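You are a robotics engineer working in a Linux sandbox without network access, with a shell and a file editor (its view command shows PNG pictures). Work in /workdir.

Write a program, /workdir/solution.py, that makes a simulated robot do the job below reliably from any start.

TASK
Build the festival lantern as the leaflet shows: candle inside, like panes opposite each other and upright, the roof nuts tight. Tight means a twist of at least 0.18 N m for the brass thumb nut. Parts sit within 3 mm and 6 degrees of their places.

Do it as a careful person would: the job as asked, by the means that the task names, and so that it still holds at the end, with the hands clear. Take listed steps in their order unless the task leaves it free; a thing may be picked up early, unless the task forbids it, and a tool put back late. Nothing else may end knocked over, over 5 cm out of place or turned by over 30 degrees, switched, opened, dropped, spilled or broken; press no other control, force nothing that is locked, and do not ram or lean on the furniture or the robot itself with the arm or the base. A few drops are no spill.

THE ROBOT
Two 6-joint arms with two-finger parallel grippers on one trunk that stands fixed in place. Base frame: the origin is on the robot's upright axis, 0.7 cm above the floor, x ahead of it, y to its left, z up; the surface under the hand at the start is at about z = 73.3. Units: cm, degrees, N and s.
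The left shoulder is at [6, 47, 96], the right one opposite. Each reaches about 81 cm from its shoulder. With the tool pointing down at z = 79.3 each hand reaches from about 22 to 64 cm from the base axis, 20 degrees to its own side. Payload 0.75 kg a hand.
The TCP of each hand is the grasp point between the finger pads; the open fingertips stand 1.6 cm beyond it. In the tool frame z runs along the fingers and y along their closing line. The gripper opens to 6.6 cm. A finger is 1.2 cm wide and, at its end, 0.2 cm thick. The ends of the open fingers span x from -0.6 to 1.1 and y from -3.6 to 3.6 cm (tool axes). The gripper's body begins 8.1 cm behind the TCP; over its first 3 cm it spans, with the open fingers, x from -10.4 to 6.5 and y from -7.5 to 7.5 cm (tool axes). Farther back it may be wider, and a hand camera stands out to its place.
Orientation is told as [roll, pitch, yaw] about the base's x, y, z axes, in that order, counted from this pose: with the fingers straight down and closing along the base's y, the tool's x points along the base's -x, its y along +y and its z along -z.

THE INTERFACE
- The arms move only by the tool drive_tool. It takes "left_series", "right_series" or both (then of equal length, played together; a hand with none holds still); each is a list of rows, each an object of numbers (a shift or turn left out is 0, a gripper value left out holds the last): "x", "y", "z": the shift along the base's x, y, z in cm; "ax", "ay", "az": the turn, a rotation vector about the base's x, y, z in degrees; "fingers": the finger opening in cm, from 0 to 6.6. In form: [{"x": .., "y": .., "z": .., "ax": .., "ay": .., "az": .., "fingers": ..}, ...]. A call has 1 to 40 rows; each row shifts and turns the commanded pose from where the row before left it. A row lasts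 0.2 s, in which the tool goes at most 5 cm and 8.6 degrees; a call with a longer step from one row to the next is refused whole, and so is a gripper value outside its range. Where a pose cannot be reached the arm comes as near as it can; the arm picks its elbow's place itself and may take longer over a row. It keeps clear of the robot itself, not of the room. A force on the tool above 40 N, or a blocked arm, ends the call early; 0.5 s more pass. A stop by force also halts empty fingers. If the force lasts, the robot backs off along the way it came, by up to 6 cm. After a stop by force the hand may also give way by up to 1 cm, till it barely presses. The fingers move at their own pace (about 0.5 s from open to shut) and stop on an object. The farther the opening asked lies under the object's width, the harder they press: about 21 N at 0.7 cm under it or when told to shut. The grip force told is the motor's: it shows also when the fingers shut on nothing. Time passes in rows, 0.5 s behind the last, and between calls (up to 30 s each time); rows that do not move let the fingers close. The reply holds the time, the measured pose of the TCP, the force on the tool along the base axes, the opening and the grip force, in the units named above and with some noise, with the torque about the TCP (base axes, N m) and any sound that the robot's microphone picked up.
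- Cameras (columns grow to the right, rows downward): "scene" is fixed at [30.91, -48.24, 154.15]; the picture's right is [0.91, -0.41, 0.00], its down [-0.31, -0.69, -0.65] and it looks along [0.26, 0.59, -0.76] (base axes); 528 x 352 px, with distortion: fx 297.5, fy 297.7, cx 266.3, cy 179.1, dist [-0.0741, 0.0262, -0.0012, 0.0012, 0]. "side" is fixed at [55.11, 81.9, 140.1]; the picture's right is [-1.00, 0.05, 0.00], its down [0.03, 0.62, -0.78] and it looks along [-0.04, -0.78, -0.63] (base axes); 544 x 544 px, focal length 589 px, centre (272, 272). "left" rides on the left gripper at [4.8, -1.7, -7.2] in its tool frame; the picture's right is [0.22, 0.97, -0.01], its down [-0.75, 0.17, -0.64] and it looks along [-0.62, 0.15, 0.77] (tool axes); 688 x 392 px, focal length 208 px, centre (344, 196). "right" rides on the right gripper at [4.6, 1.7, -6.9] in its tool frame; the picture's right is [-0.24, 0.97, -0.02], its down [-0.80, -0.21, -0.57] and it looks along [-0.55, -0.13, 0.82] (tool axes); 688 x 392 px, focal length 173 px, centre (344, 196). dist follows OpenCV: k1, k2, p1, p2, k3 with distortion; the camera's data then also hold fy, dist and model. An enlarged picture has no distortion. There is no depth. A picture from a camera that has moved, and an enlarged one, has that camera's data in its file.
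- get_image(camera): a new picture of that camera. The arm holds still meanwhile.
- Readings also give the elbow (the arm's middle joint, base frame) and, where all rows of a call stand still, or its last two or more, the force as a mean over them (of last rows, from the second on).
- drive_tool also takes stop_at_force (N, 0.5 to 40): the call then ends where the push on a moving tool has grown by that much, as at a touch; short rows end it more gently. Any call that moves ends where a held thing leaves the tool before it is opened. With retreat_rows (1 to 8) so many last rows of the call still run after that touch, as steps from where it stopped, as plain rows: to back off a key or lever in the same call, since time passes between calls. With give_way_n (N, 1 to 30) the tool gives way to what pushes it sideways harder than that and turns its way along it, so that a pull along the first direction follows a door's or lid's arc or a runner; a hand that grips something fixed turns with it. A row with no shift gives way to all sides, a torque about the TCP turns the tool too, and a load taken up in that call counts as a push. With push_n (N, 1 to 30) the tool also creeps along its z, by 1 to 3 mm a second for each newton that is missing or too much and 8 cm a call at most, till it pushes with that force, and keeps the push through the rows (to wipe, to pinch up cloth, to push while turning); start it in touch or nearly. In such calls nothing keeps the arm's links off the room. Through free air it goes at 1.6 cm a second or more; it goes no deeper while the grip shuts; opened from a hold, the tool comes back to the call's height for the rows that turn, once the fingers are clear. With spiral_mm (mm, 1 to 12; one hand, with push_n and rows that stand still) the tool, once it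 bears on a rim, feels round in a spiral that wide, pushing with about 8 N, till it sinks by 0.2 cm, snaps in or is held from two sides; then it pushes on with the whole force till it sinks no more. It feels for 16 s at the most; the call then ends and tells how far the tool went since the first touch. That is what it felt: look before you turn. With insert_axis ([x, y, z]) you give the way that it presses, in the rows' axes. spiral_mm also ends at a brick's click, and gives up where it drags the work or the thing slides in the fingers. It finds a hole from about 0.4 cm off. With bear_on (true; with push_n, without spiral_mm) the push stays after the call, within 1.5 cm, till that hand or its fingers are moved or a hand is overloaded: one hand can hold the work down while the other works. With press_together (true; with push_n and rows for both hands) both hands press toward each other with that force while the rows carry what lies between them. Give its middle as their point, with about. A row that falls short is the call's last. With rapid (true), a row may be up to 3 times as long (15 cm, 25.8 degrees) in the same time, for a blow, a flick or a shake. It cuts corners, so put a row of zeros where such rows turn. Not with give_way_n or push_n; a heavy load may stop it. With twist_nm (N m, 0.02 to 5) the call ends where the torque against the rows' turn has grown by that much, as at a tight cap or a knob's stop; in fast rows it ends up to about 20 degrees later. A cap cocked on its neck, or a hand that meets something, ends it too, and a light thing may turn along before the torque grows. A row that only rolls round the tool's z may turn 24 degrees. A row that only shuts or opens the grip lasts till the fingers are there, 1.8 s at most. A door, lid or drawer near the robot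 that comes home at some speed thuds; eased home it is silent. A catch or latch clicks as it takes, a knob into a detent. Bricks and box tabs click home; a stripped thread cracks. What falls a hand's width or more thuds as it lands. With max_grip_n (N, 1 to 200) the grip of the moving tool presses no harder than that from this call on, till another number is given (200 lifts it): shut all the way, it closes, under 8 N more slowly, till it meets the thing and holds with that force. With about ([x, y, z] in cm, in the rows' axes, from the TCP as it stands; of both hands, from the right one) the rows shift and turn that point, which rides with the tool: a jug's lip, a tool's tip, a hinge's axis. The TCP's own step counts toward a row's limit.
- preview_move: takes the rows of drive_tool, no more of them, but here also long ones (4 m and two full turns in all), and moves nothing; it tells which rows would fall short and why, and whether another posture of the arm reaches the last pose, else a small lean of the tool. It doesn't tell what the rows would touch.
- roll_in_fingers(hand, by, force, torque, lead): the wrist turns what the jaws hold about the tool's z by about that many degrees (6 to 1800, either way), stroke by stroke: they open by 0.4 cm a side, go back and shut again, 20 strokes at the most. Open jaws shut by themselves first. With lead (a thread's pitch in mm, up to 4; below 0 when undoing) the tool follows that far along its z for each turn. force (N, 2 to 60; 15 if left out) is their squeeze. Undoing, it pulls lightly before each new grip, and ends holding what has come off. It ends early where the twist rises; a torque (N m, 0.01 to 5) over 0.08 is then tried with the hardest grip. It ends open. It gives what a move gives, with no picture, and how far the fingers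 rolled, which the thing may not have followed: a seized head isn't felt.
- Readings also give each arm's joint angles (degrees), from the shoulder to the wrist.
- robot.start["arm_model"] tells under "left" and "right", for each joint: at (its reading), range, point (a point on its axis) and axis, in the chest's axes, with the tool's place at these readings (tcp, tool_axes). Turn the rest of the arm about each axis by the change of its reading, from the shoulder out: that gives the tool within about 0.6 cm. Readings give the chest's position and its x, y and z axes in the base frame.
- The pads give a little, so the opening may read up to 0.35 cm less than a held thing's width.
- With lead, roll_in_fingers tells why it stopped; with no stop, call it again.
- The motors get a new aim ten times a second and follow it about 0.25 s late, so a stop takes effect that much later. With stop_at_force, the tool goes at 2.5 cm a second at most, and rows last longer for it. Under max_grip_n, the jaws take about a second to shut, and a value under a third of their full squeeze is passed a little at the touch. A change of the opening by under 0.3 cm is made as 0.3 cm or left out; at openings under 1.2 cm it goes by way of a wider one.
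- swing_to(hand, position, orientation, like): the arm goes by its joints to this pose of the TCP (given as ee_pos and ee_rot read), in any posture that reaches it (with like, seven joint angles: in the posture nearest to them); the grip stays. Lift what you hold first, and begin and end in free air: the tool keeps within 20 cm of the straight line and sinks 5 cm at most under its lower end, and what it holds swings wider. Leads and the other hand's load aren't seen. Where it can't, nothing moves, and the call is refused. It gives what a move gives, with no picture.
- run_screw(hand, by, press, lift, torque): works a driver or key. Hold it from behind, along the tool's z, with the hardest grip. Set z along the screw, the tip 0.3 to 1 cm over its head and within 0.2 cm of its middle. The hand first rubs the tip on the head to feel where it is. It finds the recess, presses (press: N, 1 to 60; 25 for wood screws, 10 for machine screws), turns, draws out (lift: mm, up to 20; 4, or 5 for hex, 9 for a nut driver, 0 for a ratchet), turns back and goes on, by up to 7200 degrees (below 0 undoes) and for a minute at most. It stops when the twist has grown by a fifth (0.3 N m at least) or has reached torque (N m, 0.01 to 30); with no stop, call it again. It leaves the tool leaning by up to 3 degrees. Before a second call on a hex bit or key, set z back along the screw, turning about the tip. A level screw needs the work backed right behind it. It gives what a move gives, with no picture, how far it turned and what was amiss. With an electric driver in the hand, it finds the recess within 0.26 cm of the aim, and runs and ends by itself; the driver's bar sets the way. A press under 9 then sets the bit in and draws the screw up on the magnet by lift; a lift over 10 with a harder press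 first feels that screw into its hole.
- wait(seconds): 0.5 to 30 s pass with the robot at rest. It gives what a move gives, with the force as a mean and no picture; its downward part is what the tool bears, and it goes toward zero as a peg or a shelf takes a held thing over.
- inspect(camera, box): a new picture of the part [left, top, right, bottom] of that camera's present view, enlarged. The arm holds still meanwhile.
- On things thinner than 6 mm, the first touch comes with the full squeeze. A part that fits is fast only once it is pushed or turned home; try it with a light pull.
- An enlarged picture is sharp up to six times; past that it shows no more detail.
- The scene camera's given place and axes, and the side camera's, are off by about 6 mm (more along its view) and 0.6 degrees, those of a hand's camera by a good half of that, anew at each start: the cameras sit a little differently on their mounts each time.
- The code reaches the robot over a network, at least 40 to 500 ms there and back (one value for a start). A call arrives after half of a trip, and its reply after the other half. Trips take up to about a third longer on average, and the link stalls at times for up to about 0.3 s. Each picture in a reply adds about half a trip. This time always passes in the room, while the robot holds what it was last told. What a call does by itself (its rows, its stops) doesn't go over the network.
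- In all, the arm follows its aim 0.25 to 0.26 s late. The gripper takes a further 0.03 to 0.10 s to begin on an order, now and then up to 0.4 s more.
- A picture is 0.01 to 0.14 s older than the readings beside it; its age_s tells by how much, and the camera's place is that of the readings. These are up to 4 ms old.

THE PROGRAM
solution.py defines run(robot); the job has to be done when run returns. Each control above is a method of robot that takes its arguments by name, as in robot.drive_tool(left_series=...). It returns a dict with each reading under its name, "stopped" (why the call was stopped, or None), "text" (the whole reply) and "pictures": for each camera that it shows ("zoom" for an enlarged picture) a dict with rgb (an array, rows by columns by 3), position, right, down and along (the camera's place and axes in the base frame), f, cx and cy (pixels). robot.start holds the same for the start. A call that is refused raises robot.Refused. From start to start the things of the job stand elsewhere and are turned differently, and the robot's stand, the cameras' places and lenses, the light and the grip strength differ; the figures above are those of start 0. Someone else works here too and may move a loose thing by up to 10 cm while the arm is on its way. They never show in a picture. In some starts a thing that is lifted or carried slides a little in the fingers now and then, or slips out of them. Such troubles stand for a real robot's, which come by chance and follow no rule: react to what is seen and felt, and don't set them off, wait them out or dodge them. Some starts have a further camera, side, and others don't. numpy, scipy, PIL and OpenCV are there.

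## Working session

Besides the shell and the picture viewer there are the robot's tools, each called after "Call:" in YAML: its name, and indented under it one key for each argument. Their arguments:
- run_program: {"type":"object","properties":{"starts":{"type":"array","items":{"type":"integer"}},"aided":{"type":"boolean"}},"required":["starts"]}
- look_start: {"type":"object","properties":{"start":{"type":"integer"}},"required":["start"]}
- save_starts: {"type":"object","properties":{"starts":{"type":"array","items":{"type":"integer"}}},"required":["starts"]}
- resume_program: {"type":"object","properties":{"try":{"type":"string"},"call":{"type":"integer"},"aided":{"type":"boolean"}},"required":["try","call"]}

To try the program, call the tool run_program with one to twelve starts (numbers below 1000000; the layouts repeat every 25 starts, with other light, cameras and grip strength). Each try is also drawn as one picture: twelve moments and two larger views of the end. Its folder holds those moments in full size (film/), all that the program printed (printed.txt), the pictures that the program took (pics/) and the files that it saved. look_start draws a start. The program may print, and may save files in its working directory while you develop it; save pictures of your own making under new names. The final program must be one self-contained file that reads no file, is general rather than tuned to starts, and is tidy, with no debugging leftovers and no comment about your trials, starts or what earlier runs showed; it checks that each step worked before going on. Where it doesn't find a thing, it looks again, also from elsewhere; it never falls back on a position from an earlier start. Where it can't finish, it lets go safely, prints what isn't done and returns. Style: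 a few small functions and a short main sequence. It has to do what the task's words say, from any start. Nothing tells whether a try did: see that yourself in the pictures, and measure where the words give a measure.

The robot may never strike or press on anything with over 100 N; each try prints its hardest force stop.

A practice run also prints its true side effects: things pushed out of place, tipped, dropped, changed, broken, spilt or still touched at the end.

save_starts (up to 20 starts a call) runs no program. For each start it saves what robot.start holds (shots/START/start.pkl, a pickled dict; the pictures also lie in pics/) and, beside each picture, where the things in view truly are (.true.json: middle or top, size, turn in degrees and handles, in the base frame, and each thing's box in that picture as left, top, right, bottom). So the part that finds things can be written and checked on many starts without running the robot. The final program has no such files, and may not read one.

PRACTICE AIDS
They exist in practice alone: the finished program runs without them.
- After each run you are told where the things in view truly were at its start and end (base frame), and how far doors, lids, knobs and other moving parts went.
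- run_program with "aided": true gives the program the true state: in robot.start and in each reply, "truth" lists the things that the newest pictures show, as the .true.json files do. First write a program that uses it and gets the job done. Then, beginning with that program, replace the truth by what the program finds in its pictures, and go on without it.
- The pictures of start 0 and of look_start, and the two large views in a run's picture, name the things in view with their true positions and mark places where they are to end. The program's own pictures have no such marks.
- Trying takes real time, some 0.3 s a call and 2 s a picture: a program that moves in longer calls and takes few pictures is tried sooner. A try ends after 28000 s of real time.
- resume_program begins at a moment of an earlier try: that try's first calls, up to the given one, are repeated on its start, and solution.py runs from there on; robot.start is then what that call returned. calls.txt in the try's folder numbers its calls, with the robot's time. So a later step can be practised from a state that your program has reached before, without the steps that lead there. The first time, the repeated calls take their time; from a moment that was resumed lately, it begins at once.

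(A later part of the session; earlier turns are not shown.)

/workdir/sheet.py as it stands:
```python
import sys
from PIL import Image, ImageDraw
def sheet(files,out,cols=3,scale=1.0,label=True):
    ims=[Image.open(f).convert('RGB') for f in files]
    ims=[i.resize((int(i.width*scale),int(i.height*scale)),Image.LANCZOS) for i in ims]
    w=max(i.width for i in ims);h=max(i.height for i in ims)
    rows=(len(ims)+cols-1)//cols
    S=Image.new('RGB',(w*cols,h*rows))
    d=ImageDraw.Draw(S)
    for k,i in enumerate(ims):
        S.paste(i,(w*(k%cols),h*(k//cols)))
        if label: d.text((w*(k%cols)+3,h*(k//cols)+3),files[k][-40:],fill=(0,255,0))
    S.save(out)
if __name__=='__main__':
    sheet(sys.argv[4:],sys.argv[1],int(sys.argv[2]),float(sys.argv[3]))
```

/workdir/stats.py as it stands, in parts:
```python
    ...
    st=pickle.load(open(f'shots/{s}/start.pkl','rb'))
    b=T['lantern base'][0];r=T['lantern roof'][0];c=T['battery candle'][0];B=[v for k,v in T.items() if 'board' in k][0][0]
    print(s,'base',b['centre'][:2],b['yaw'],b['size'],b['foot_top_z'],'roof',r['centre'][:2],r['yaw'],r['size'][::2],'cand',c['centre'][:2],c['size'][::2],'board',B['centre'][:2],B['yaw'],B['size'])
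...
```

View /tmp/s.png

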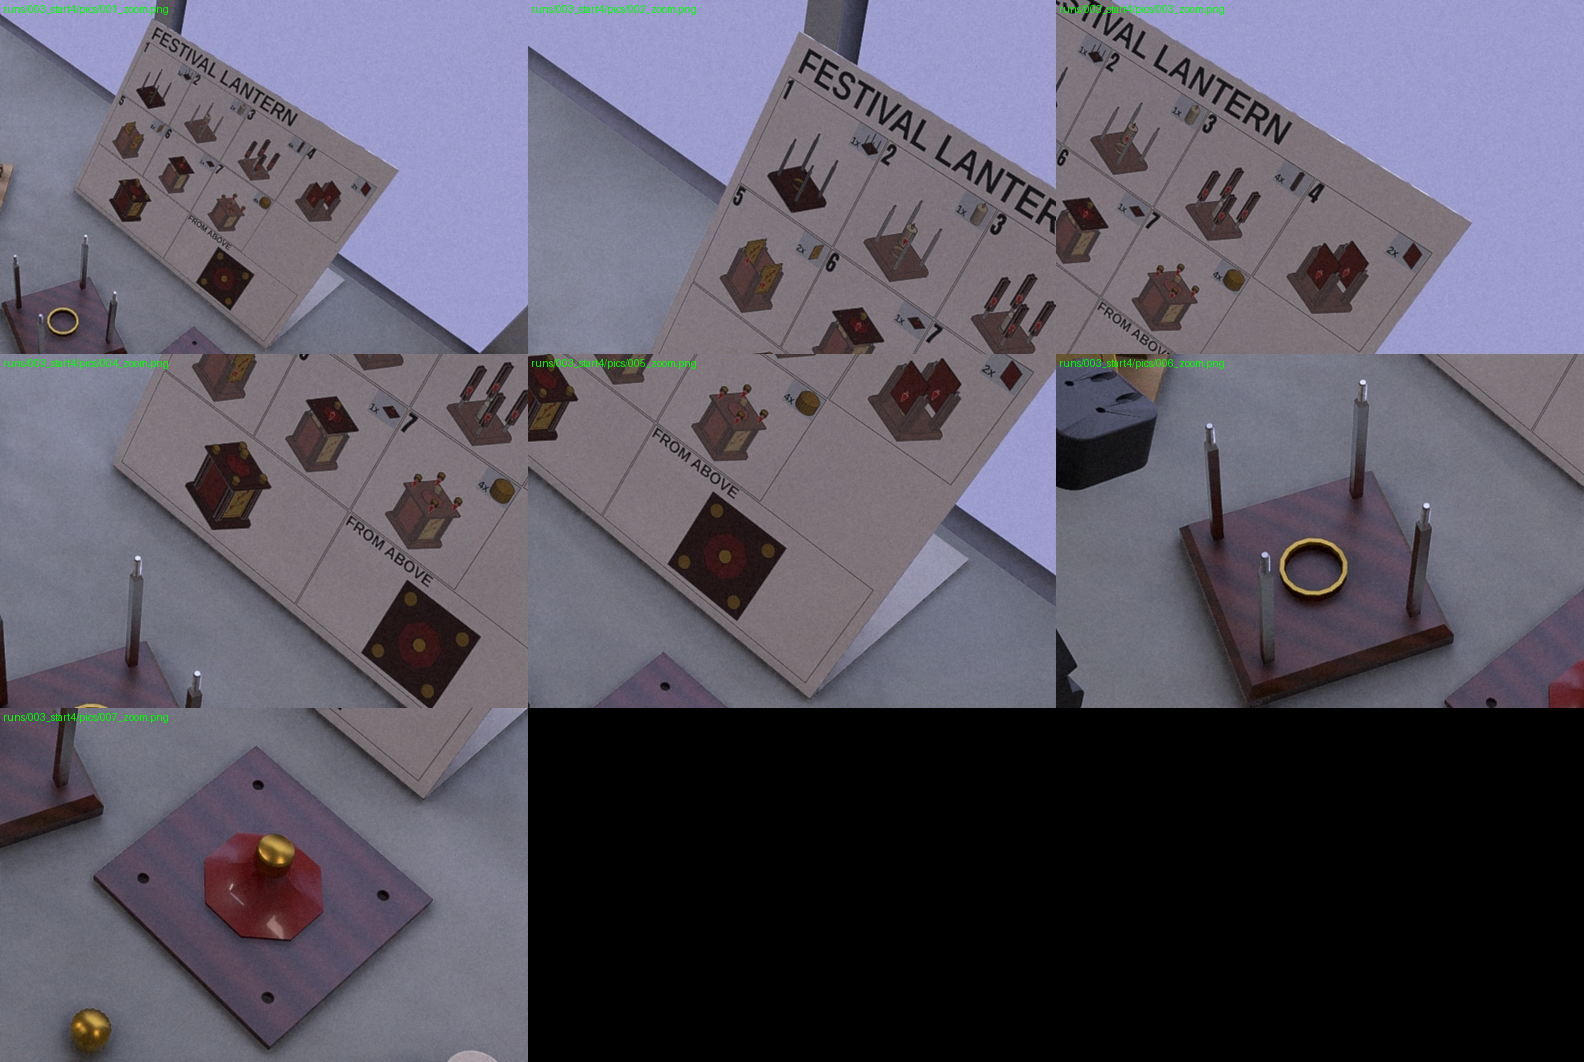

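```bash
cd /workdir; sed -i "s/B=\[v for k,v in T.items() if 'board' in k\]\[0\]\[0\]/B=T.get('pine parts board',[dict(centre=[0,0],yaw=0,size=0)])[0]/" stats.py; python3 stats.py
```

```text
0 base [59.2, 9.7] -99.0 [15.5, 15.5, 15.1] [73.3, 88.4] roof [62.1, -13.7] -94.0 [15.5, 5.9] cand [56.8, -27.2] [3.8, 7.2] board [57.7, 36.4] -83.0 [22.8, 23.8, 3.0]
    posts [([47.3, 45.4], 91.0), ([54.0, 45.9], -35.0), ([59.1, 42.8], -69.0), ([64.3, 43.8], -117.0)] [2.2, 2.2, 11.4] f 207.8 173.2 ['scene', 'right', 'left', 'side']
    panes [([49.1, 30.9], -83.0, 2), ([55.0, 31.6], -83.0, 2), ([60.9, 32.2], -83.0, 2), ([66.8, 32.9], -83.0, 2)] [9.4, 0.4, 11.3]
    nuts [([46.4, -4.9], 0), ([47.5, -10.3], 0), ([41.1, -15.6], 0), ([47.2, -27.4], 0)] [2.5, 2.5, 1.8] [38.9, 24.12, 102.1] [34.29, -7.92, 103.2]
1 base [56.3, 13.0] -71.0 [16.4, 16.4, 16.0] [73.0, 89.0] roof [67.7, -13.3] -82.0 [16.4, 6.3] cand [52.4, -22.2] [4.0, 7.7] board [57.0, 37.1] -83.0 [24.2, 25.2, 3.2]
    posts [([48.2, 44.2], -89.0), ([53.0, 47.2], -74.0), ([59.2, 43.3], -178.0), ([64.9, 44.3], 173.0)] [2.3, 2.3, 12.1] f 198.9 208.8 ['scene', 'right', 'left', 'side']
    panes [([48.0, 31.3], -83.0, 2), ([54.2, 32.0], -83.0, 2), ([60.5, 32.8], -83.0, 2), ([66.7, 33.5], -83.0, 2)] [9.9, 0.4, 12.0]
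    nuts [([46.1, -6.7], 0), ([49.2, -11.2], 0), ([44.4, -17.2], 0), ([44.1, -24.1], 0)] [2.6, 2.6, 1.9] [34.47, 27.83, 106.12] [33.9, -9.56, 103.37]
2 base [51.3, 7.6] -61.0 [14.6, 14.6, 14.2] [73.1, 87.3] roof [62.2, -12.6] -93.0 [14.6, 5.6] cand [72.5, -33.0] [3.5, 6.8] board [0, 0] 0 0
    posts [([41.3, 37.3], 91.0), ([48.9, 35.4], -163.0), ([55.0, 36.3], 164.0), ([60.6, 36.3], -104.0)] [2.1, 2.1, 10.7] f 196.8 174.6 ['scene', 'right', 'left', 'side']
    panes [([43.1, 26.1], -88.0, 2), ([48.7, 26.3], -88.0, 2), ([54.3, 26.6], -88.0, 2), ([59.9, 26.8], -88.0, 2)] [8.8, 0.4, 10.6]
    nuts [([43.0, -8.6], 0), ([43.9, -16.8], 0), ([53.7, -27.5], 0), ([38.7, -24.9], 0)] [2.3, 2.3, 1.7] [30.26, 73.91, 101.98] [27.8, -7.69, 106.0]
3 base [62.3, 12.4] -50.0 [14.4, 14.4, 14.1] [74.9, 88.9] roof [65.9, -16.1] -73.0 [14.4, 5.5] cand [67.1, -27.3] [3.5, 6.8] board [0, 0] 0 0
    posts [([48.2, 40.6], -100.0), ([55.7, 43.0], -82.0), ([60.2, 41.2], -176.0), ([64.4, 40.5], -75.0)] [2.0, 2.0, 10.6] f 176.6 170.0 ['scene', 'right', 'left', 'side']
    panes [([47.8, 31.7], -94.0, 2), ([53.3, 31.3], -94.0, 2), ([58.9, 30.9], -94.0, 2), ([64.4, 30.5], -94.0, 2)] [8.7, 0.4, 10.5]
    nuts [([39.4, 5.6], 0), ([45.1, -13.4], 0), ([52.0, -12.1], 0), ([52.3, -27.2], 0)] [2.3, 2.3, 1.7] [28.41, 75.61, 105.46] [27.3, -9.07, 106.78]
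4 base [56.4, -1.6] -115.0 [14.9, 14.9, 14.5] [74.6, 89.1] roof [63.0, -22.1] -95.0 [14.9, 5.7] cand [59.4, -38.8] [3.6, 7.0] board [59.5, 31.8] -55.0 [22.0, 22.9, 2.9]
    posts [([46.8, 32.5], 142.0), ([51.7, 34.5], 124.0), ([59.5, 37.8], -132.0), ([61.2, 41.9], -25.0)] [2.1, 2.1, 11.0] f 201.9 183.8 ['scene', 'right', 'left', 'side']
    panes [([64.2, 29.8], -55.0, 2), ([59.5, 26.5], -55.0, 2), ([54.8, 23.3], -55.0, 2), ([68.9, 33.1], -55.0, 2)] [9.0, 0.4, 10.9]
    nuts [([47.1, -8.7], 0), ([48.3, -20.9], 0), ([43.9, -25.1], 0), ([37.4, -20.4], 0)] [2.4, 2.4, 1.8] [32.27, 14.37, 105.2] [27.35, -8.92, 105.53]
5 base [59.7, 4.5] -103.0 [16.0, 16.0, 15.6] [74.2, 89.8] roof [62.5, -19.0] -90.0 [16.0, 6.2] cand [56.6, -36.6] [3.9, 7.5] board [48.1, 28.6] -77.0 [23.6, 24.6, 3.1]
    posts [([37.2, 36.5], 55.0), ([41.5, 34.0], 152.0), ([48.5, 35.2], -167.0), ([55.3, 37.0], -20.0)] [2.3, 2.3, 11.8] f 204.8 174.5 ['scene', 'right', 'left', 'side']
    panes [([40.0, 21.9], -77.0, 2), ([46.0, 23.3], -77.0, 2), ([52.0, 24.8], -77.0, 2), ([58.0, 26.2], -77.0, 2)] [9.7, 0.4, 11.7]
    nuts [([49.6, -13.8], 0), ([50.5, -20.6], 0), ([48.4, -27.1], 0), ([37.4, -22.2], 0)] [2.6, 2.6, 1.9] [37.56, 18.21, 99.27] [32.2, -14.33, 100.94]
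6 base [53.9, 9.8] -95.0 [16.4, 16.4, 15.9] [74.5, 90.4] roof [64.2, -13.3] -75.0 [16.4, 6.3] cand [64.2, -31.1] [4.0, 7.7] board [52.1, 37.9] -85.0 [24.1, 25.2, 3.1]
    posts [([41.9, 47.2], -18.0), ([47.4, 43.4], 114.0), ([52.2, 48.2], -171.0), ([59.5, 49.0], 84.0)] [2.3, 2.3, 12.1] f 180.6 173.3 ['scene', 'right', 'left', 'side']
    panes [([43.3, 32.4], -85.0, 2), ([49.6, 32.9], -85.0, 2), ([55.9, 33.4], -85.0, 2), ([62.2, 34.0], -85.0, 2)] [9.9, 0.4, 12.0]
    nuts [([40.3, -5.1], 0), ([47.7, -13.7], 0), ([40.6, -14.5], 0), ([51.9, -12.8], 0)] [2.6, 2.6, 1.9] [34.43, 23.57, 102.24] [34.62, -6.45, 96.31]
7 base [54.6, 6.0] -107.0 [15.7, 15.7, 15.3] [74.3, 89.6] roof [62.3, -15.3] -105.0 [15.7, 6.0] cand [52.2, -32.0] [3.8, 7.3] board [48.1, 33.7] -126.0 [23.1, 24.1, 3.0]
    posts [([45.7, 45.7], -33.0), ([48.5, 43.5], 148.0), ([53.7, 37.8], -134.0), ([60.7, 33.7], -74.0)] [2.2, 2.2, 11.6] f 183.5 215.2 ['scene', 'right', 'left', 'side']
    panes [([38.0, 35.6], -126.0, 2), ([42.8, 32.0], -126.0, 2), ([47.7, 28.4], -126.0, 2), ([52.5, 24.9], -126.0, 2)] [9.5, 0.4, 11.5]
    nuts [([44.1, -8.7], 0), ([47.3, -13.0], 0), ([42.8, -16.0], 0), ([42.4, -22.5], 0)] [2.5, 2.5, 1.9] [35.01, 22.86, 105.41] [33.72, -10.23, 102.5]
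8 base [59.3, 11.8] -98.0 [16.6, 16.6, 16.2] [74.6, 90.8] roof [62.3, -12.9] -85.0 [16.6, 6.4] cand [59.3, -27.1] [4.1, 7.8] board [0, 0] 0 0
    posts [([42.9, 46.1], 104.0), ([47.4, 46.0], 95.0), ([53.8, 43.4], 35.0), ([60.5, 46.1], 109.0)] [2.3, 2.3, 12.3] f 202.8 176.4 ['scene', 'right', 'left', 'side']
9 base [57.9, 3.8] -87.0 [16.4, 16.4, 16.0] [74.3, 90.3] roof [66.6, -14.6] -93.0 [16.4, 6.3] cand [60.9, -29.5] [4.0, 7.7] board [51.5, 35.4] -118.0 [24.2, 25.3, 3.2]
    posts [([49.6, 46.5], 117.0), ([51.6, 43.1], -61.0), ([57.1, 39.4], -12.0), ([62.7, 40.6], -128.0)] [2.3, 2.3, 12.1] f 193.1 174.1 ['scene', 'right', 'left', 'side']
10 base [61.1, 14.1] -92.0 [16.2, 16.2, 15.8] [73.1, 88.9] roof [64.4, -11.3] -80.0 [16.2, 6.2] cand [52.7, -23.1] [4.0, 7.6] board [49.7, 38.2] -93.0 [23.9, 25.0, 3.1]
    posts [([39.4, 46.7], 36.0), ([46.6, 48.7], 117.0), ([51.8, 46.9], -8.0), ([58.4, 44.5], 126.0)] [2.3, 2.3, 12.0] f 213.2 207.6 ['scene', 'right', 'left', 'side']
11 base [58.2, -16.2] -85.0 [16.5, 16.5, 16.1] [73.2, 89.3] roof [67.4, -40.7] -63.0 [16.5, 6.4] cand [53.9, -40.6] [4.0, 7.7] board [50.9, 13.0] -85.0 [24.4, 25.4, 3.2]
    posts [([40.7, 20.8], 81.0), ([46.9, 19.5], -100.0), ([51.5, 19.9], -86.0), ([57.4, 21.4], -63.0)] [2.3, 2.3, 12.2] f 189.2 195.8 ['scene', 'right', 'left', 'side']
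12 base [56.2, 2.2] -91.0 [15.0, 15.0, 14.6] [73.8, 88.4] roof [67.2, -23.5] -90.0 [15.0, 5.8] cand [54.8, -37.0] [3.6, 7.0] board [0, 0] 0 0
    posts [([44.8, 34.5], -92.0), ([50.5, 34.3], -92.0), ([56.3, 34.1], -92.0), ([62.0, 33.9], -92.0)] [2.1, 2.1, 11.0] f 196.7 201.0 ['scene', 'right', 'left', 'side']
13 base [59.5, 8.8] -72.0 [14.5, 14.5, 14.1] [73.6, 87.7] roof [61.8, -7.9] -77.0 [14.5, 5.6] cand [51.0, -19.7] [3.5, 6.8] board [51.0, 32.8] -105.0 [21.3, 22.2, 2.8]
    posts [([45.2, 40.7], 85.0), ([49.7, 42.6], 98.0), ([53.3, 38.8], -119.0), ([60.9, 38.0], -90.0)] [2.0, 2.0, 10.7] f 182.1 207.1 ['scene', 'right', 'left', 'side']
14 base [58.0, 10.0] -73.0 [16.8, 16.8, 16.4] [74.4, 90.8] roof [63.9, -10.3] -81.0 [16.8, 6.5] cand [73.1, -25.3] [4.1, 7.9] board [0, 0] 0 0
    posts [([45.4, 40.9], -80.0), ([52.0, 43.4], -7.0), ([60.1, 41.3], 179.0), ([65.9, 41.0], 140.0)] [2.4, 2.4, 12.4] f 192.1 208.4 ['scene', 'right', 'left', 'side']
15 base [55.6, -12.4] -123.0 [14.9, 14.9, 14.5] [73.3, 87.8] roof [57.8, -36.1] -89.0 [14.9, 5.7] cand [59.0, -50.5] [3.6, 7.0] board [0, 0] 0 0
    posts [([40.6, 26.6], 173.0), ([45.8, 28.0], -14.0), ([51.9, 26.6], -107.0), ([58.7, 23.0], 63.0)] [2.1, 2.1, 11.0] f 204.7 207.1 ['scene', 'right', 'left', 'side']
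16 base [54.7, 10.6] -76.0 [15.0, 15.0, 14.6] [74.7, 89.3] roof [63.8, -13.5] -102.0 [15.0, 5.8] cand [60.0, -27.8] [3.7, 7.0] board [57.8, 38.1] -93.0 [22.2, 23.1, 2.9]
    posts [([50.8, 44.5], -70.0), ([55.3, 46.1], 96.0), ([60.8, 44.3], -170.0), ([66.4, 47.4], 171.0)] [2.1, 2.1, 11.1] f 206.5 210.4 ['scene', 'right', 'left', 'side']
17 base [54.6, -0.3] -101.0 [16.5, 16.5, 16.1] [73.0, 89.2] roof [62.6, -24.2] -88.0 [16.5, 6.4] cand [55.3, -39.1] [4.0, 7.7] board [0, 0] 0 0
    posts [([51.2, 33.8], -10.0), ([55.4, 36.3], -40.0), ([62.4, 33.6], 97.0), ([70.2, 35.1], -120.0)] [2.3, 2.3, 12.2] f 178.4 178.9 ['scene', 'right', 'left', 'side']
18 base [51.6, 5.2] -56.0 [14.8, 14.8, 14.5] [74.7, 89.2] roof [62.1, -16.9] -100.0 [14.8, 5.7] cand [72.6, -30.9] [3.6, 6.9] board [0, 0] 0 0
    posts [([47.3, 38.2], -57.0), ([52.5, 36.6], -114.0), ([59.4, 39.6], -28.0), ([63.0, 37.7], 167.0)] [2.1, 2.1, 10.9] f 208.6 201.8 ['scene', 'right', 'left', 'side']
19 base [61.6, 8.9] -89.0 [14.7, 14.7, 14.3] [73.1, 87.4] roof [69.2, -13.5] -67.0 [14.7, 5.6] cand [63.2, -29.6] [3.6, 6.9] board [0, 0] 0 0
    posts [([46.8, 38.2], -127.0), ([50.4, 42.6], 47.0), ([56.8, 40.5], -85.0), ([63.2, 45.6], -79.0)] [2.1, 2.1, 10.8] f 214.9 204.0 ['scene', 'right', 'left', 'side']
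20 base [55.9, -0.3] -119.0 [15.6, 15.6, 15.2] [73.0, 88.3] roof [59.4, -27.1] -86.0 [15.6, 6.0] cand [63.8, -39.5] [3.8, 7.3] board [0, 0] 0 0
    posts [([49.0, 40.2], -72.0), ([56.0, 40.7], -112.0), ([60.2, 38.8], -13.0), ([67.4, 37.5], 36.0)] [2.2, 2.2, 11.5] f 176.5 198.2 ['scene', 'right', 'left', 'side']
21 base [62.8, 12.7] -56.0 [15.7, 15.7, 15.3] [73.9, 89.2] roof [65.3, -14.5] -69.0 [15.7, 6.0] cand [60.9, -28.4] [3.8, 7.3] board [49.0, 34.7] -89.0 [23.1, 24.1, 3.0]
    posts [([41.4, 40.7], 124.0), ([44.6, 44.5], -21.0), ([50.3, 41.1], 82.0), ([58.1, 40.9], 34.0)] [2.2, 2.2, 11.5] f 174.1 206.3 ['scene', 'right', 'left', 'side']
22 base [53.3, 9.3] -73.0 [15.6, 15.6, 15.2] [74.1, 89.3] roof [67.6, -17.1] -85.0 [15.6, 6.0] cand [58.0, -32.9] [3.8, 7.3] board [57.4, 37.9] -71.0 [23.0, 24.0, 3.0]
    posts [([47.5, 41.1], -21.0), ([54.0, 43.2], -75.0), ([58.7, 47.5], -137.0), ([64.0, 46.7], 120.0)] [2.2, 2.2, 11.5] f 211.6 174.3 ['scene', 'right', 'left', 'side']
23 base [57.1, 8.6] -90.0 [15.7, 15.7, 15.3] [73.7, 89.0] roof [66.9, -12.6] -95.0 [15.7, 6.0] cand [58.0, -28.8] [3.8, 7.3] board [0, 0] 0 0
    posts [([47.5, 40.7], -173.0), ([52.2, 43.3], -91.0), ([60.5, 43.5], -131.0), ([64.1, 47.1], 152.0)] [2.2, 2.2, 11.6] f 199.3 172.1 ['scene', 'right', 'left', 'side']
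24 base [57.9, -2.3] -67.0 [15.0, 15.0, 14.6] [73.2, 87.8] roof [60.3, -25.0] -102.0 [15.0, 5.8] cand [44.0, -43.4] [3.6, 7.0] board [0, 0] 0 0
    posts [([50.2, 36.6], 169.0), ([56.0, 31.3], 170.0), ([59.9, 30.2], -155.0), ([67.9, 30.7], 144.0)] [2.1, 2.1, 11.0] f 215.4 170.4 ['scene', 'right', 'left', 'side']
25 base [59.2, 9.7] -99.0 [15.5, 15.5, 15.1] [73.3, 88.4] roof [62.1, -13.7] -94.0 [15.5, 5.9] cand [56.8, -27.2] [3.8, 7.2] board [57.7, 36.4] -83.0 [22.8, 23.8, 3.0]
    posts [([47.3, 45.4], 91.0), ([54.0, 45.9], -35.0), ([59.1, 42.8], -69.0), ([64.3, 43.8], -117.0)] [2.2, 2.2, 11.4] f 197.6 196.4 ['scene', 'right', 'left', 'side']
26 base [56.3, 13.0] -71.0 [16.4, 16.4, 16.0] [73.0, 89.0] roof [67.7, -13.3] -82.0 [16.4, 6.3] cand [52.4, -22.2] [4.0, 7.7] board [57.0, 37.1] -83.0 [24.2, 25.2, 3.2]
    posts [([48.2, 44.2], -89.0), ([53.0, 47.2], -74.0), ([59.2, 43.3], -178.0), ([64.9, 44.3], 173.0)] [2.3, 2.3, 12.1] f 185.7 182.4 ['scene', 'right', 'left', 'side']
27 base [51.3, 7.6] -61.0 [14.6, 14.6, 14.2] [73.1, 87.3] roof [62.2, -12.6] -93.0 [14.6, 5.6] cand [72.5, -33.0] [3.5, 6.8] board [51.5, 30.7] -88.0 [21.5, 22.4, 2.8]
    posts [([41.3, 37.3], 91.0), ([48.9, 35.4], -163.0), ([55.0, 36.3], 164.0), ([60.6, 36.3], -104.0)] [2.1, 2.1, 10.7] f 189.3 204.6 ['scene', 'right', 'left', 'side']
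28 base [62.3, 12.4] -50.0 [14.4, 14.4, 14.1] [74.9, 88.9] roof [65.9, -16.1] -73.0 [14.4, 5.5] cand [67.1, -27.3] [3.5, 6.8] board [0, 0] 0 0
    posts [([48.2, 40.6], -100.0), ([55.7, 43.0], -82.0), ([60.2, 41.2], -176.0), ([64.4, 40.5], -75.0)] [2.0, 2.0, 10.6] f 191.9 178.0 ['scene', 'right', 'left', 'side']
29 base [56.4, -1.6] -115.0 [14.9, 14.9, 14.5] [74.6, 89.1] roof [63.0, -22.1] -95.0 [14.9, 5.7] cand [59.4, -38.8] [3.6, 7.0] board [0, 0] 0 0
    posts [([46.8, 32.5], 142.0), ([51.7, 34.5], 124.0), ([59.5, 37.8], -132.0), ([61.2, 41.9], -25.0)] [2.1, 2.1, 11.0] f 196.7 211.0 ['scene', 'right', 'left', 'side']
30 base [59.7, 4.5] -103.0 [16.0, 16.0, 15.6] [74.2, 89.8] roof [62.5, -19.0] -90.0 [16.0, 6.2] cand [56.6, -36.6] [3.9, 7.5] board [48.1, 28.6] -77.0 [23.6, 24.6, 3.1]
    posts [([37.2, 36.5], 55.0), ([41.5, 34.0], 152.0), ([48.5, 35.2], -167.0), ([55.3, 37.0], -20.0)] [2.3, 2.3, 11.8] f 190.5 191.1 ['scene', 'right', 'left', 'side']
31 base [53.9, 9.8] -95.0 [16.4, 16.4, 15.9] [74.5, 90.4] roof [64.2, -13.3] -75.0 [16.4, 6.3] cand [64.2, -31.1] [4.0, 7.7] board [52.1, 37.9] -85.0 [24.1, 25.2, 3.1]
    posts [([41.9, 47.2], -18.0), ([47.4, 43.4], 114.0), ([52.2, 48.2], -171.0), ([59.5, 49.0], 84.0)] [2.3, 2.3, 12.1] f 185.7 213.2 ['scene', 'right', 'left', 'side']
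{'brass thumb nut', 'battery candle', 'yellow lantern pane', 'lantern roof', 'pine parts board', 'grooved post', 'red lantern pane', 'lantern base'}
```

View /workdir/runs/003_start4/film.png

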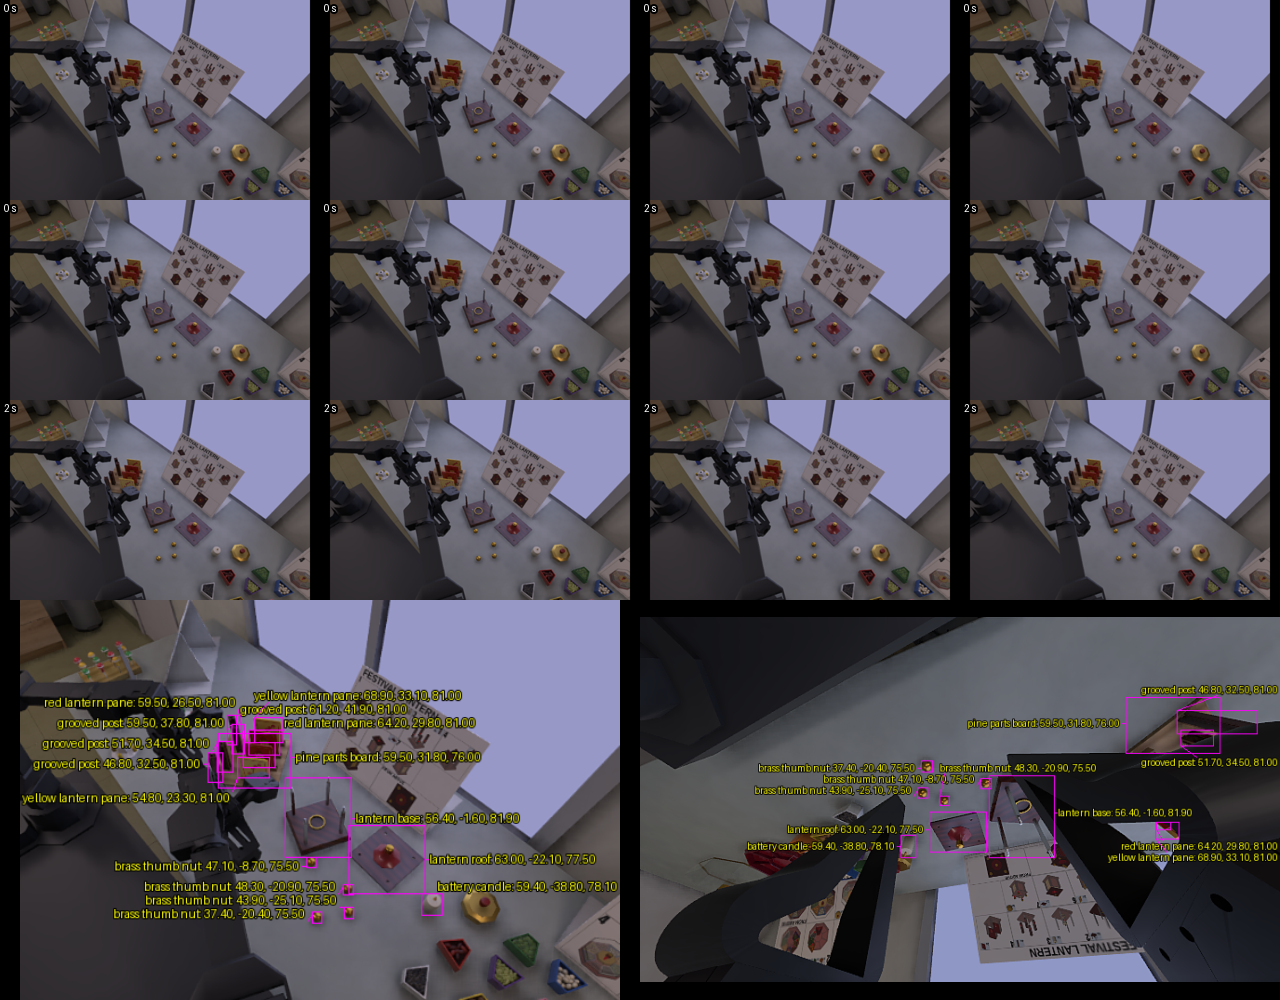

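```bash
cd /workdir; cat > solution.py <<'E'
import numpy as np, cv2
def proj(p,X):
    d=np.array(X,float)-p['position']
    z=d@p['along']
    return np.array([p['cx']+p['f']*(d@p['right'])/z,p['cy']+p['f']*(d@p['down'])/z]),z
def zoom(robot,cam,X,rad):
    p=robot.start['pictures'][cam]
    u,z=proj(p,X);r=rad*p['f']/z
    H,W=p['rgb'].shape[:2]
    try:
        q=robot.inspect(camera=cam,box=[max(0,u[0]-r),max(0,u[1]-r),min(W,u[0]+r),min(H,u[1]+r)])
        print(q['text'])
    except robot.Refused as e: print('ref',e)
def run(robot):
    print(robot.start['truth'])
    print([a for a in dir(robot) if not a.startswith('_')])
    T=robot.start['truth']
    if isinstance(T,dict): T=T['things']
    for t in T:
        c=np.array(t['centre'])
        if 'post' in t['name']:
            zoom(robot,'side',c+[0,0,4],3)
        if 'candle' in t['name'] or 'roof' in t['name']:
            zoom(robot,'side',c,t['size'][0]*.6+1.5)
        if 'base' in t['name']:
            zoom(robot,'side',c,11)
            zoom(robot,'side',c+[-5,5,6],3)
            zoom(robot,'side',c+[0,0,-6],4)
        if 'board' in t['name']:
            zoom(robot,'side',c+[-5,0,3],8)
            zoom(robot,'side',c+[5,0,3],8)
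            zoom(robot,'scene',c+[0,0,5],10)
        if 'nut' in t['name'] and c[1]>-6:
            zoom(robot,'side',c,2)
E
python3 - <<'E'
import json,glob,collections
C=collections.Counter()
for f in glob.glob('/workdir/shots/*/pics/*.true.json'):
    for t in json.load(open(f))['things']:
        C[t['name'],t.get('tilt'),tuple(t.keys())]+=1
for k,v in C.items(): print(k,v)
E
```

```text
('lantern base', 0, ('name', 'centre', 'size', 'yaw', 'tilt', 'foot_top_z', 'box')) 120
('grooved post', 0, ('name', 'centre', 'size', 'yaw', 'tilt', 'foot_top_z', 'box')) 379
('red lantern pane', 2, ('name', 'centre', 'size', 'yaw', 'tilt', 'foot_top_z', 'box')) 228
('yellow lantern pane', 2, ('name', 'centre', 'size', 'yaw', 'tilt', 'foot_top_z', 'box')) 193
('battery candle', 0, ('name', 'centre', 'size', 'yaw', 'tilt', 'foot_top_z', 'box')) 97
('lantern roof', 0, ('name', 'centre', 'size', 'yaw', 'tilt', 'foot_top_z', 'box')) 113
('brass thumb nut', 0, ('name', 'centre', 'size', 'yaw', 'tilt', 'foot_top_z', 'box')) 436
('small socket wheel', 0, ('name', 'centre', 'size', 'yaw', 'tilt', 'foot_top_z', 'box')) 26
('small socket wheel', 0, ('name', 'centre', 'size', 'yaw', 'tilt', 'foot_top_z')) 22
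('lantern base', 0, ('name', 'centre', 'size', 'yaw', 'tilt', 'foot_top_z')) 8
('grooved post', 0, ('name', 'centre', 'size', 'yaw', 'tilt', 'foot_top_z')) 133
('yellow lantern pane', 2, ('name', 'centre', 'size', 'yaw', 'tilt', 'foot_top_z')) 63
('battery candle', 0, ('name', 'centre', 'size', 'yaw', 'tilt', 'foot_top_z')) 31
('lantern roof', 0, ('name', 'centre', 'size', 'yaw', 'tilt', 'foot_top_z')) 15
('brass thumb nut', 0, ('name', 'centre', 'size', 'yaw', 'tilt', 'foot_top_z')) 76
('red lantern pane', 2, ('name', 'centre', 'size', 'yaw', 'tilt', 'foot_top_z')) 24
('pine parts board', 0, ('name', 'centre', 'size', 'yaw', 'tilt', 'foot_top_z', 'box')) 72
('large socket wheel', 0, ('name', 'centre', 'size', 'yaw', 'tilt', 'foot_top_z', 'box')) 3
('large socket wheel', 0, ('name', 'centre', 'size', 'yaw', 'tilt', 'foot_top_z')) 1
('red lantern pane', 3, ('name', 'centre', 'size', 'yaw', 'tilt', 'foot_top_z', 'box')) 4
('white melon seed dish', 0, ('name', 'centre', 'size', 'yaw', 'tilt', 'foot_top_z', 'box')) 3
('white melon seed dish', 0, ('name', 'centre', 'size', 'yaw', 'tilt', 'foot_top_z')) 1
```

Call:
run_program:
  starts: [0]
  aided: true

```text
start 0: the program ran to its end; ended at 5 s after 13 calls; force stops 0; side effects: none; picture: runs/004_start0/film.png
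truly, at the start (base frame, cm): lantern base middle [59.2, 9.7, 80.8], turned -99.0 degrees; grooved post middle [47.3, 45.4, 80.0], turned 91.0 degrees; grooved post middle [54.0, 45.9, 80.0], turned -35.0 degrees; grooved post middle [59.1, 42.8, 80.0], turned -69.0 degrees; grooved post middle [64.3, 43.8, 80.0], turned -117.0 degrees; red lantern pane middle [49.1, 30.9, 79.9], turned -83.0 degrees; yellow lantern pane middle [60.9, 32.2, 79.9], turned -83.0 degrees; red lantern pane middle [55.0, 31.6, 79.9], turned -83.0 degrees; yellow lantern pane middle [66.8, 32.9, 79.9], turned -83.0 degrees; battery candle middle [56.8, -27.2, 76.9], turned 111.0 degrees; lantern roof middle [62.1, -13.7, 76.3], turned -94.0 degrees; brass thumb nut middle [46.4, -4.9, 74.2], turned 81.0 degrees; brass thumb nut middle [47.5, -10.3, 74.2], turned 72.0 degrees; brass thumb nut middle [41.1, -15.6, 74.2], turned 49.0 degrees; brass thumb nut middle [47.2, -27.4, 74.2], turned 61.0 degrees; pine parts board middle [57.7, 36.4, 74.8], turned -83.0 degrees
truly, at the end (base frame, cm): lantern base middle [59.2, 9.7, 80.8], turned -99.0 degrees; grooved post middle [47.3, 45.4, 80.0], turned 91.0 degrees; grooved post middle [54.0, 45.9, 80.0], turned -35.0 degrees; grooved post middle [59.1, 42.8, 80.0], turned -69.0 degrees; grooved post middle [64.3, 43.8, 80.0], turned -117.0 degrees; red lantern pane middle [49.1, 30.9, 79.9], turned -83.0 degrees; yellow lantern pane middle [60.9, 32.2, 79.9], turned -83.0 degrees; red lantern pane middle [55.0, 31.6, 79.9], turned -83.0 degrees; yellow lantern pane middle [66.8, 32.9, 79.9], turned -83.0 degrees; battery candle middle [56.8, -27.2, 76.9], turned 111.0 degrees; lantern roof middle [62.1, -13.7, 76.3], turned -94.0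 degrees; brass thumb nut middle [46.4, -4.9, 74.2], turned 81.0 degrees; brass thumb nut middle [47.5, -10.3, 74.2], turned 72.0 degrees; brass thumb nut middle [41.1, -15.6, 74.2], turned 49.0 degrees; brass thumb nut middle [47.2, -27.4, 74.2], turned 61.0 degrees; pine parts board middle [57.7, 36.4, 74.8], turned -83.0 degrees
, 'size': [2.2, 2.2, 11.4], 'yaw': -35.0, 'tilt': 0, 'foot_top_z': [74.3, 85.7]}, {'name': 'grooved post', 'centre': [59.1, 42.8, 80.0], 'size': [2.2, 2.2, 11.4], 'yaw': -69.0, 'tilt': 0, 'foot_top_z': [74.3, 85.7]}, {'name': 'grooved post', 'centre': [64.3, 43.8, 80.0], 'size': [2.2, 2.2, 11.4], 'yaw': -117.0, 'tilt': 0, 'foot_top_z': [74.3, 85.7]}, {'name': 'red lantern pane', 'centre': [49.1, 30.9, 79.9], 'size': [9.4, 0.4, 11.3], 'yaw': -83.0, 'tilt': 2, 'foot_top_z': [74.3, 85.6]}, {'name': 'yellow lantern pane', 'centre': [60.9, 32.2, 79.9], 'size': [9.4, 0.4, 11.3], 'yaw': -83.0, 'tilt': 2, 'foot_top_z': [74.3, 85.6]}, {'name': 'red lantern pane', 'centre': [55.0, 31.6, 79.9], 'size': [9.4, 0.4, 11.3], 'yaw': -83.0, 'tilt': 2, 'foot_top_z': [74.3, 85.6]}, {'name': 'yellow lantern pane', 'centre': [66.8, 32.9, 79.9], 'size': [9.4, 0.4, 11.3], 'yaw': -83.0, 'tilt': 2, 'foot_top_z': [74.3, 85.6]}, {'name': 'battery candle', 'centre': [56.8, -27.2, 76.9], 'size': [3.8, 3.8, 7.2], 'yaw': 111.0, 'tilt': 0, 'foot_top_z': [73.3, 80.5]}, {'name': 'lantern roof', 'centre': [62.1, -13.7, 76.3], 'size': [15.5, 15.5, 5.9], 'yaw': -94.0, 'tilt': 0, 'foot_top_z': [73.3, 79.2]}, {'name': 'brass thumb nut', 'centre': [46.4, -4.9, 74.2], 'size': [2.5, 2.5, 1.8], 'yaw': 81.0, 'tilt': 0, 'foot_top_z': [73.3, 75.1]}, {'name': 'brass thumb nut', 'centre': [47.5, -10.3, 74.2], 'size': [2.5, 2.5, 1.8], 'yaw': 72.0, 'tilt': 0, 'foot_top_z': [73.3, 75.1]}, {'name':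 'brass thumb nut', 'centre': [41.1, -15.6, 74.2], 'size': [2.5, 2.5, 1.8], 'yaw': 49.0, 'tilt': 0, 'foot_top_z': [73.3, 75.1]}, {'name': 'brass thumb nut', 'centre': [47.2, -27.4, 74.2], 'size': [2.5, 2.5, 1.8], 'yaw': 61.0, 'tilt': 0, 'foot_top_z': [73.3, 75.1]}, {'name': 'pine parts board', 'centre': [57.7, 36.4, 74.8], 'size': [22.8, 23.8, 3.0], 'yaw': -83.0, 'tilt': 0, 'foot_top_z': [73.3, 76.3]}]
['Refused', 'start']
3.91 times; it has an f, cx and cy of its own
13.17 times; it has an f, cx and cy of its own
11.19 times; it has an f, cx and cy of its own
9.82 times; it has an f, cx and cy of its own
9.71 times; it has an f, cx and cy of its own
10.06 times; it has an f, cx and cy of its own
9.91 times; it has an f, cx and cy of its own
15.20 times; it has an f, cx and cy of its own
4.88 times; it has an f, cx and cy of its own
16.00 times; it has an f, cx and cy of its own
4.30 times; it has an f, cx and cy of its own
4.28 times; it has an f, cx and cy of its own
6.73 times; it has an f, cx and cy of its own
```

```bash
cd /workdir; P=runs/004_start0/pics; python3 sheet.py /tmp/s.png 4 0.85 $P/{001,002,003,004,005,008,009,010,011,012,013,006}_zoom.png
```

```text
(no output)
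```

View /tmp/s.png

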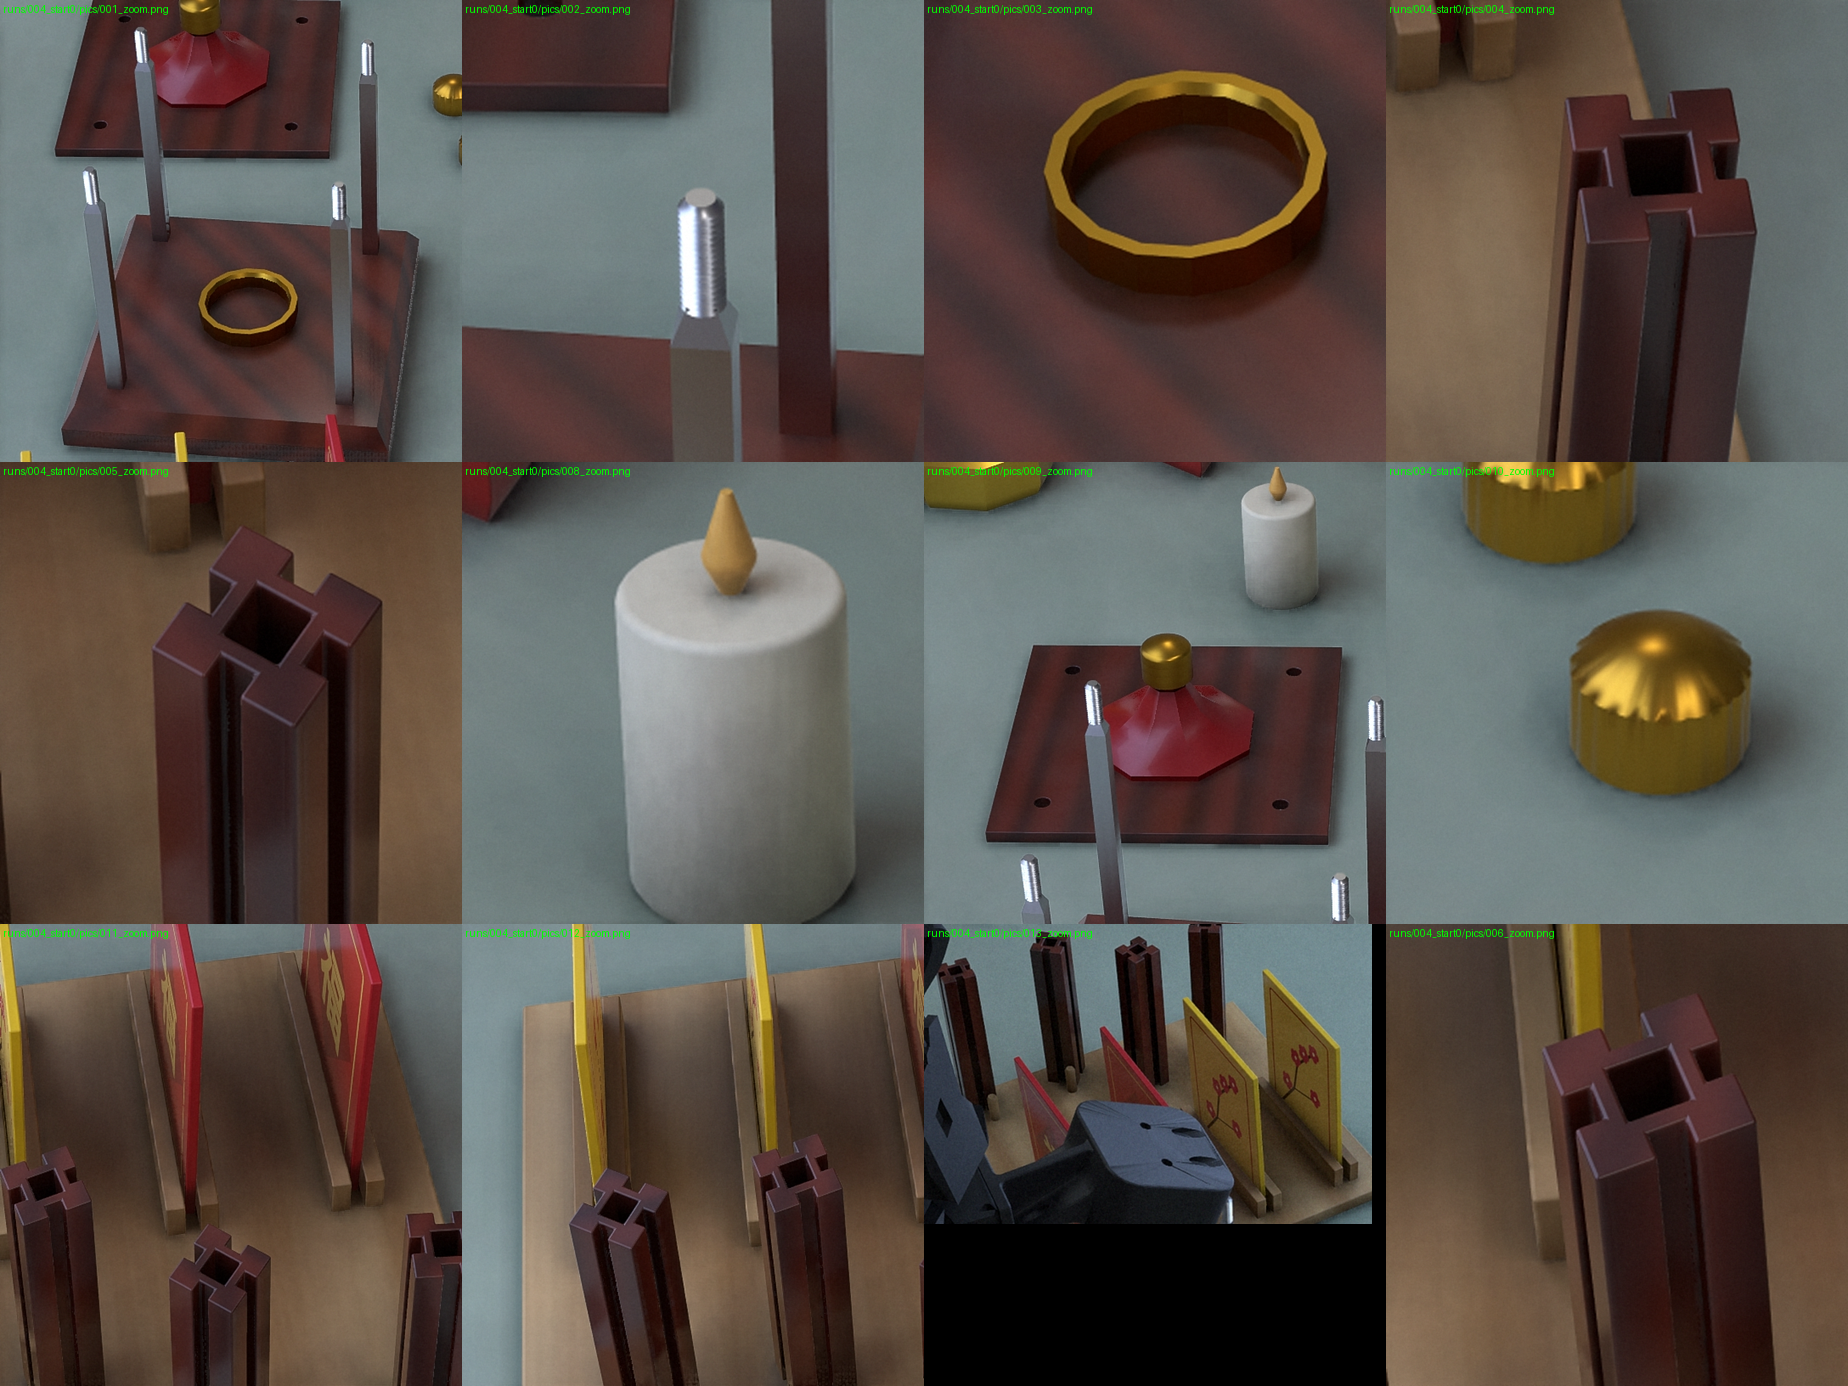

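```bash
mkdir -p /workdir/dev; cd /workdir; cat > dev/base0.py <<'E'
import numpy as np, cv2, pickle, time
from scipy.spatial.transform import Rotation as Rot
R0=np.diag([-1.,1,-1])
LOG=[]
def pose(r,h):
    return np.array(r[h+'_ee_pos'],float), Rot.from_euler('xyz',r[h+'_ee_rot'],degrees=True).as_matrix()@R0
def ori(yaw,tilt=0,roll=0):
    return Rot.from_euler('ZYZ',[yaw,-tilt,roll],degrees=True).as_matrix()@R0
class Arm:
    def __init__(s,robot,h):
        s.robot=robot;s.h=h;s.p,s.R=pose(robot.start,h);s.r=robot.start
    def rows(s,rows,tag='',**kw):
        r=s.robot.drive_tool(**{s.h+'_series':rows},**kw)
        for w in rows:
            s.p=s.p+[w.get(k,0) for k in 'xyz']
            s.R=Rot.from_rotvec([w.get(k,0) for k in('ax','ay','az')],degrees=True).as_matrix()@s.R
        s.note(r,tag);return r
    def note(s,r,tag):
        s.r=r
        p,R=pose(r,s.h)
        print(tag,s.h,r['time'],'cmd',s.p.round(2),'err',(p-s.p).round(2),Rot.from_matrix(R@s.R.T).as_rotvec(degrees=True).round(1),'F',r[s.h+'_ft_force'],r[s.h+'_wrist_torque'],'g',r[s.h+'_finger_gap'],r[s.h+'_finger_force'],'q',r[s.h+'_joint angles'],r['stopped'] or '',list(r.get('pictures',{})))
        LOG.append(dict(tag=tag,h=s.h,p=s.p.copy(),R=s.R.copy(),r={k:v for k,v in r.items() if k!='pictures'}))
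    def go(s,p,R=None,g=None,v=3,w=7,hold=0,tag='',**kw):
        R=s.R if R is None else R
        d=np.array(p,float)-s.p;a=Rot.from_matrix(R@s.R.T).as_rotvec(degrees=True)
        n=int(max(1,np.ceil(np.linalg.norm(d)/v),np.ceil(np.linalg.norm(a)/w)))
        row=dict(zip(['x','y','z','ax','ay','az'],map(float,np.r_[d,a]/n)))
        if g is not None: row['fingers']=g
        return s.rows([row]*n+[{'x':0}]*hold,tag,**kw)
    def by(s,d,**kw): return s.go(s.p+d,**kw)
def save(): pickle.dump(LOG,open('log.pkl','wb'))
E
cat dev/base0.py > solution.py; cat >> solution.py <<'E'
def run(robot):
    L=Arm(robot,'left');t=time.time()
    r=L.by([0,0,0]);print(r['text']);print(list(r))
    L.by([0,0,0])
    L.go([40,15,98],ori(-40),tag='go')
    for i in range(3): L.by([0,0,0],tag='zero')
    r=robot.wait(seconds=2);L.note(r,'wait');print(r['text'])
    r=robot.wait(seconds=10);L.note(r,'wait')
    print('t',time.time()-t)
    for ax in range(3):
        for sg in (1,-1):
            for i in range(8):
                L.by(np.eye(3)[ax]*.2*sg,tag='s%d%+d'%(ax,sg))
    for ax in range(3):
        for sg in (1,-1):
            for i in range(6):
                L.go(L.p,Rot.from_rotvec(np.eye(3)[ax]*sg,degrees=True).as_matrix()@L.R,tag='r%d%+d'%(ax,sg))
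    print('t',time.time()-t)
    print(robot.preview_move(left_series=[dict(x=30)])['text'])
    print(robot.preview_move(left_series=[dict(x=3)]))
    save()
E
```

```text
(no output)
```

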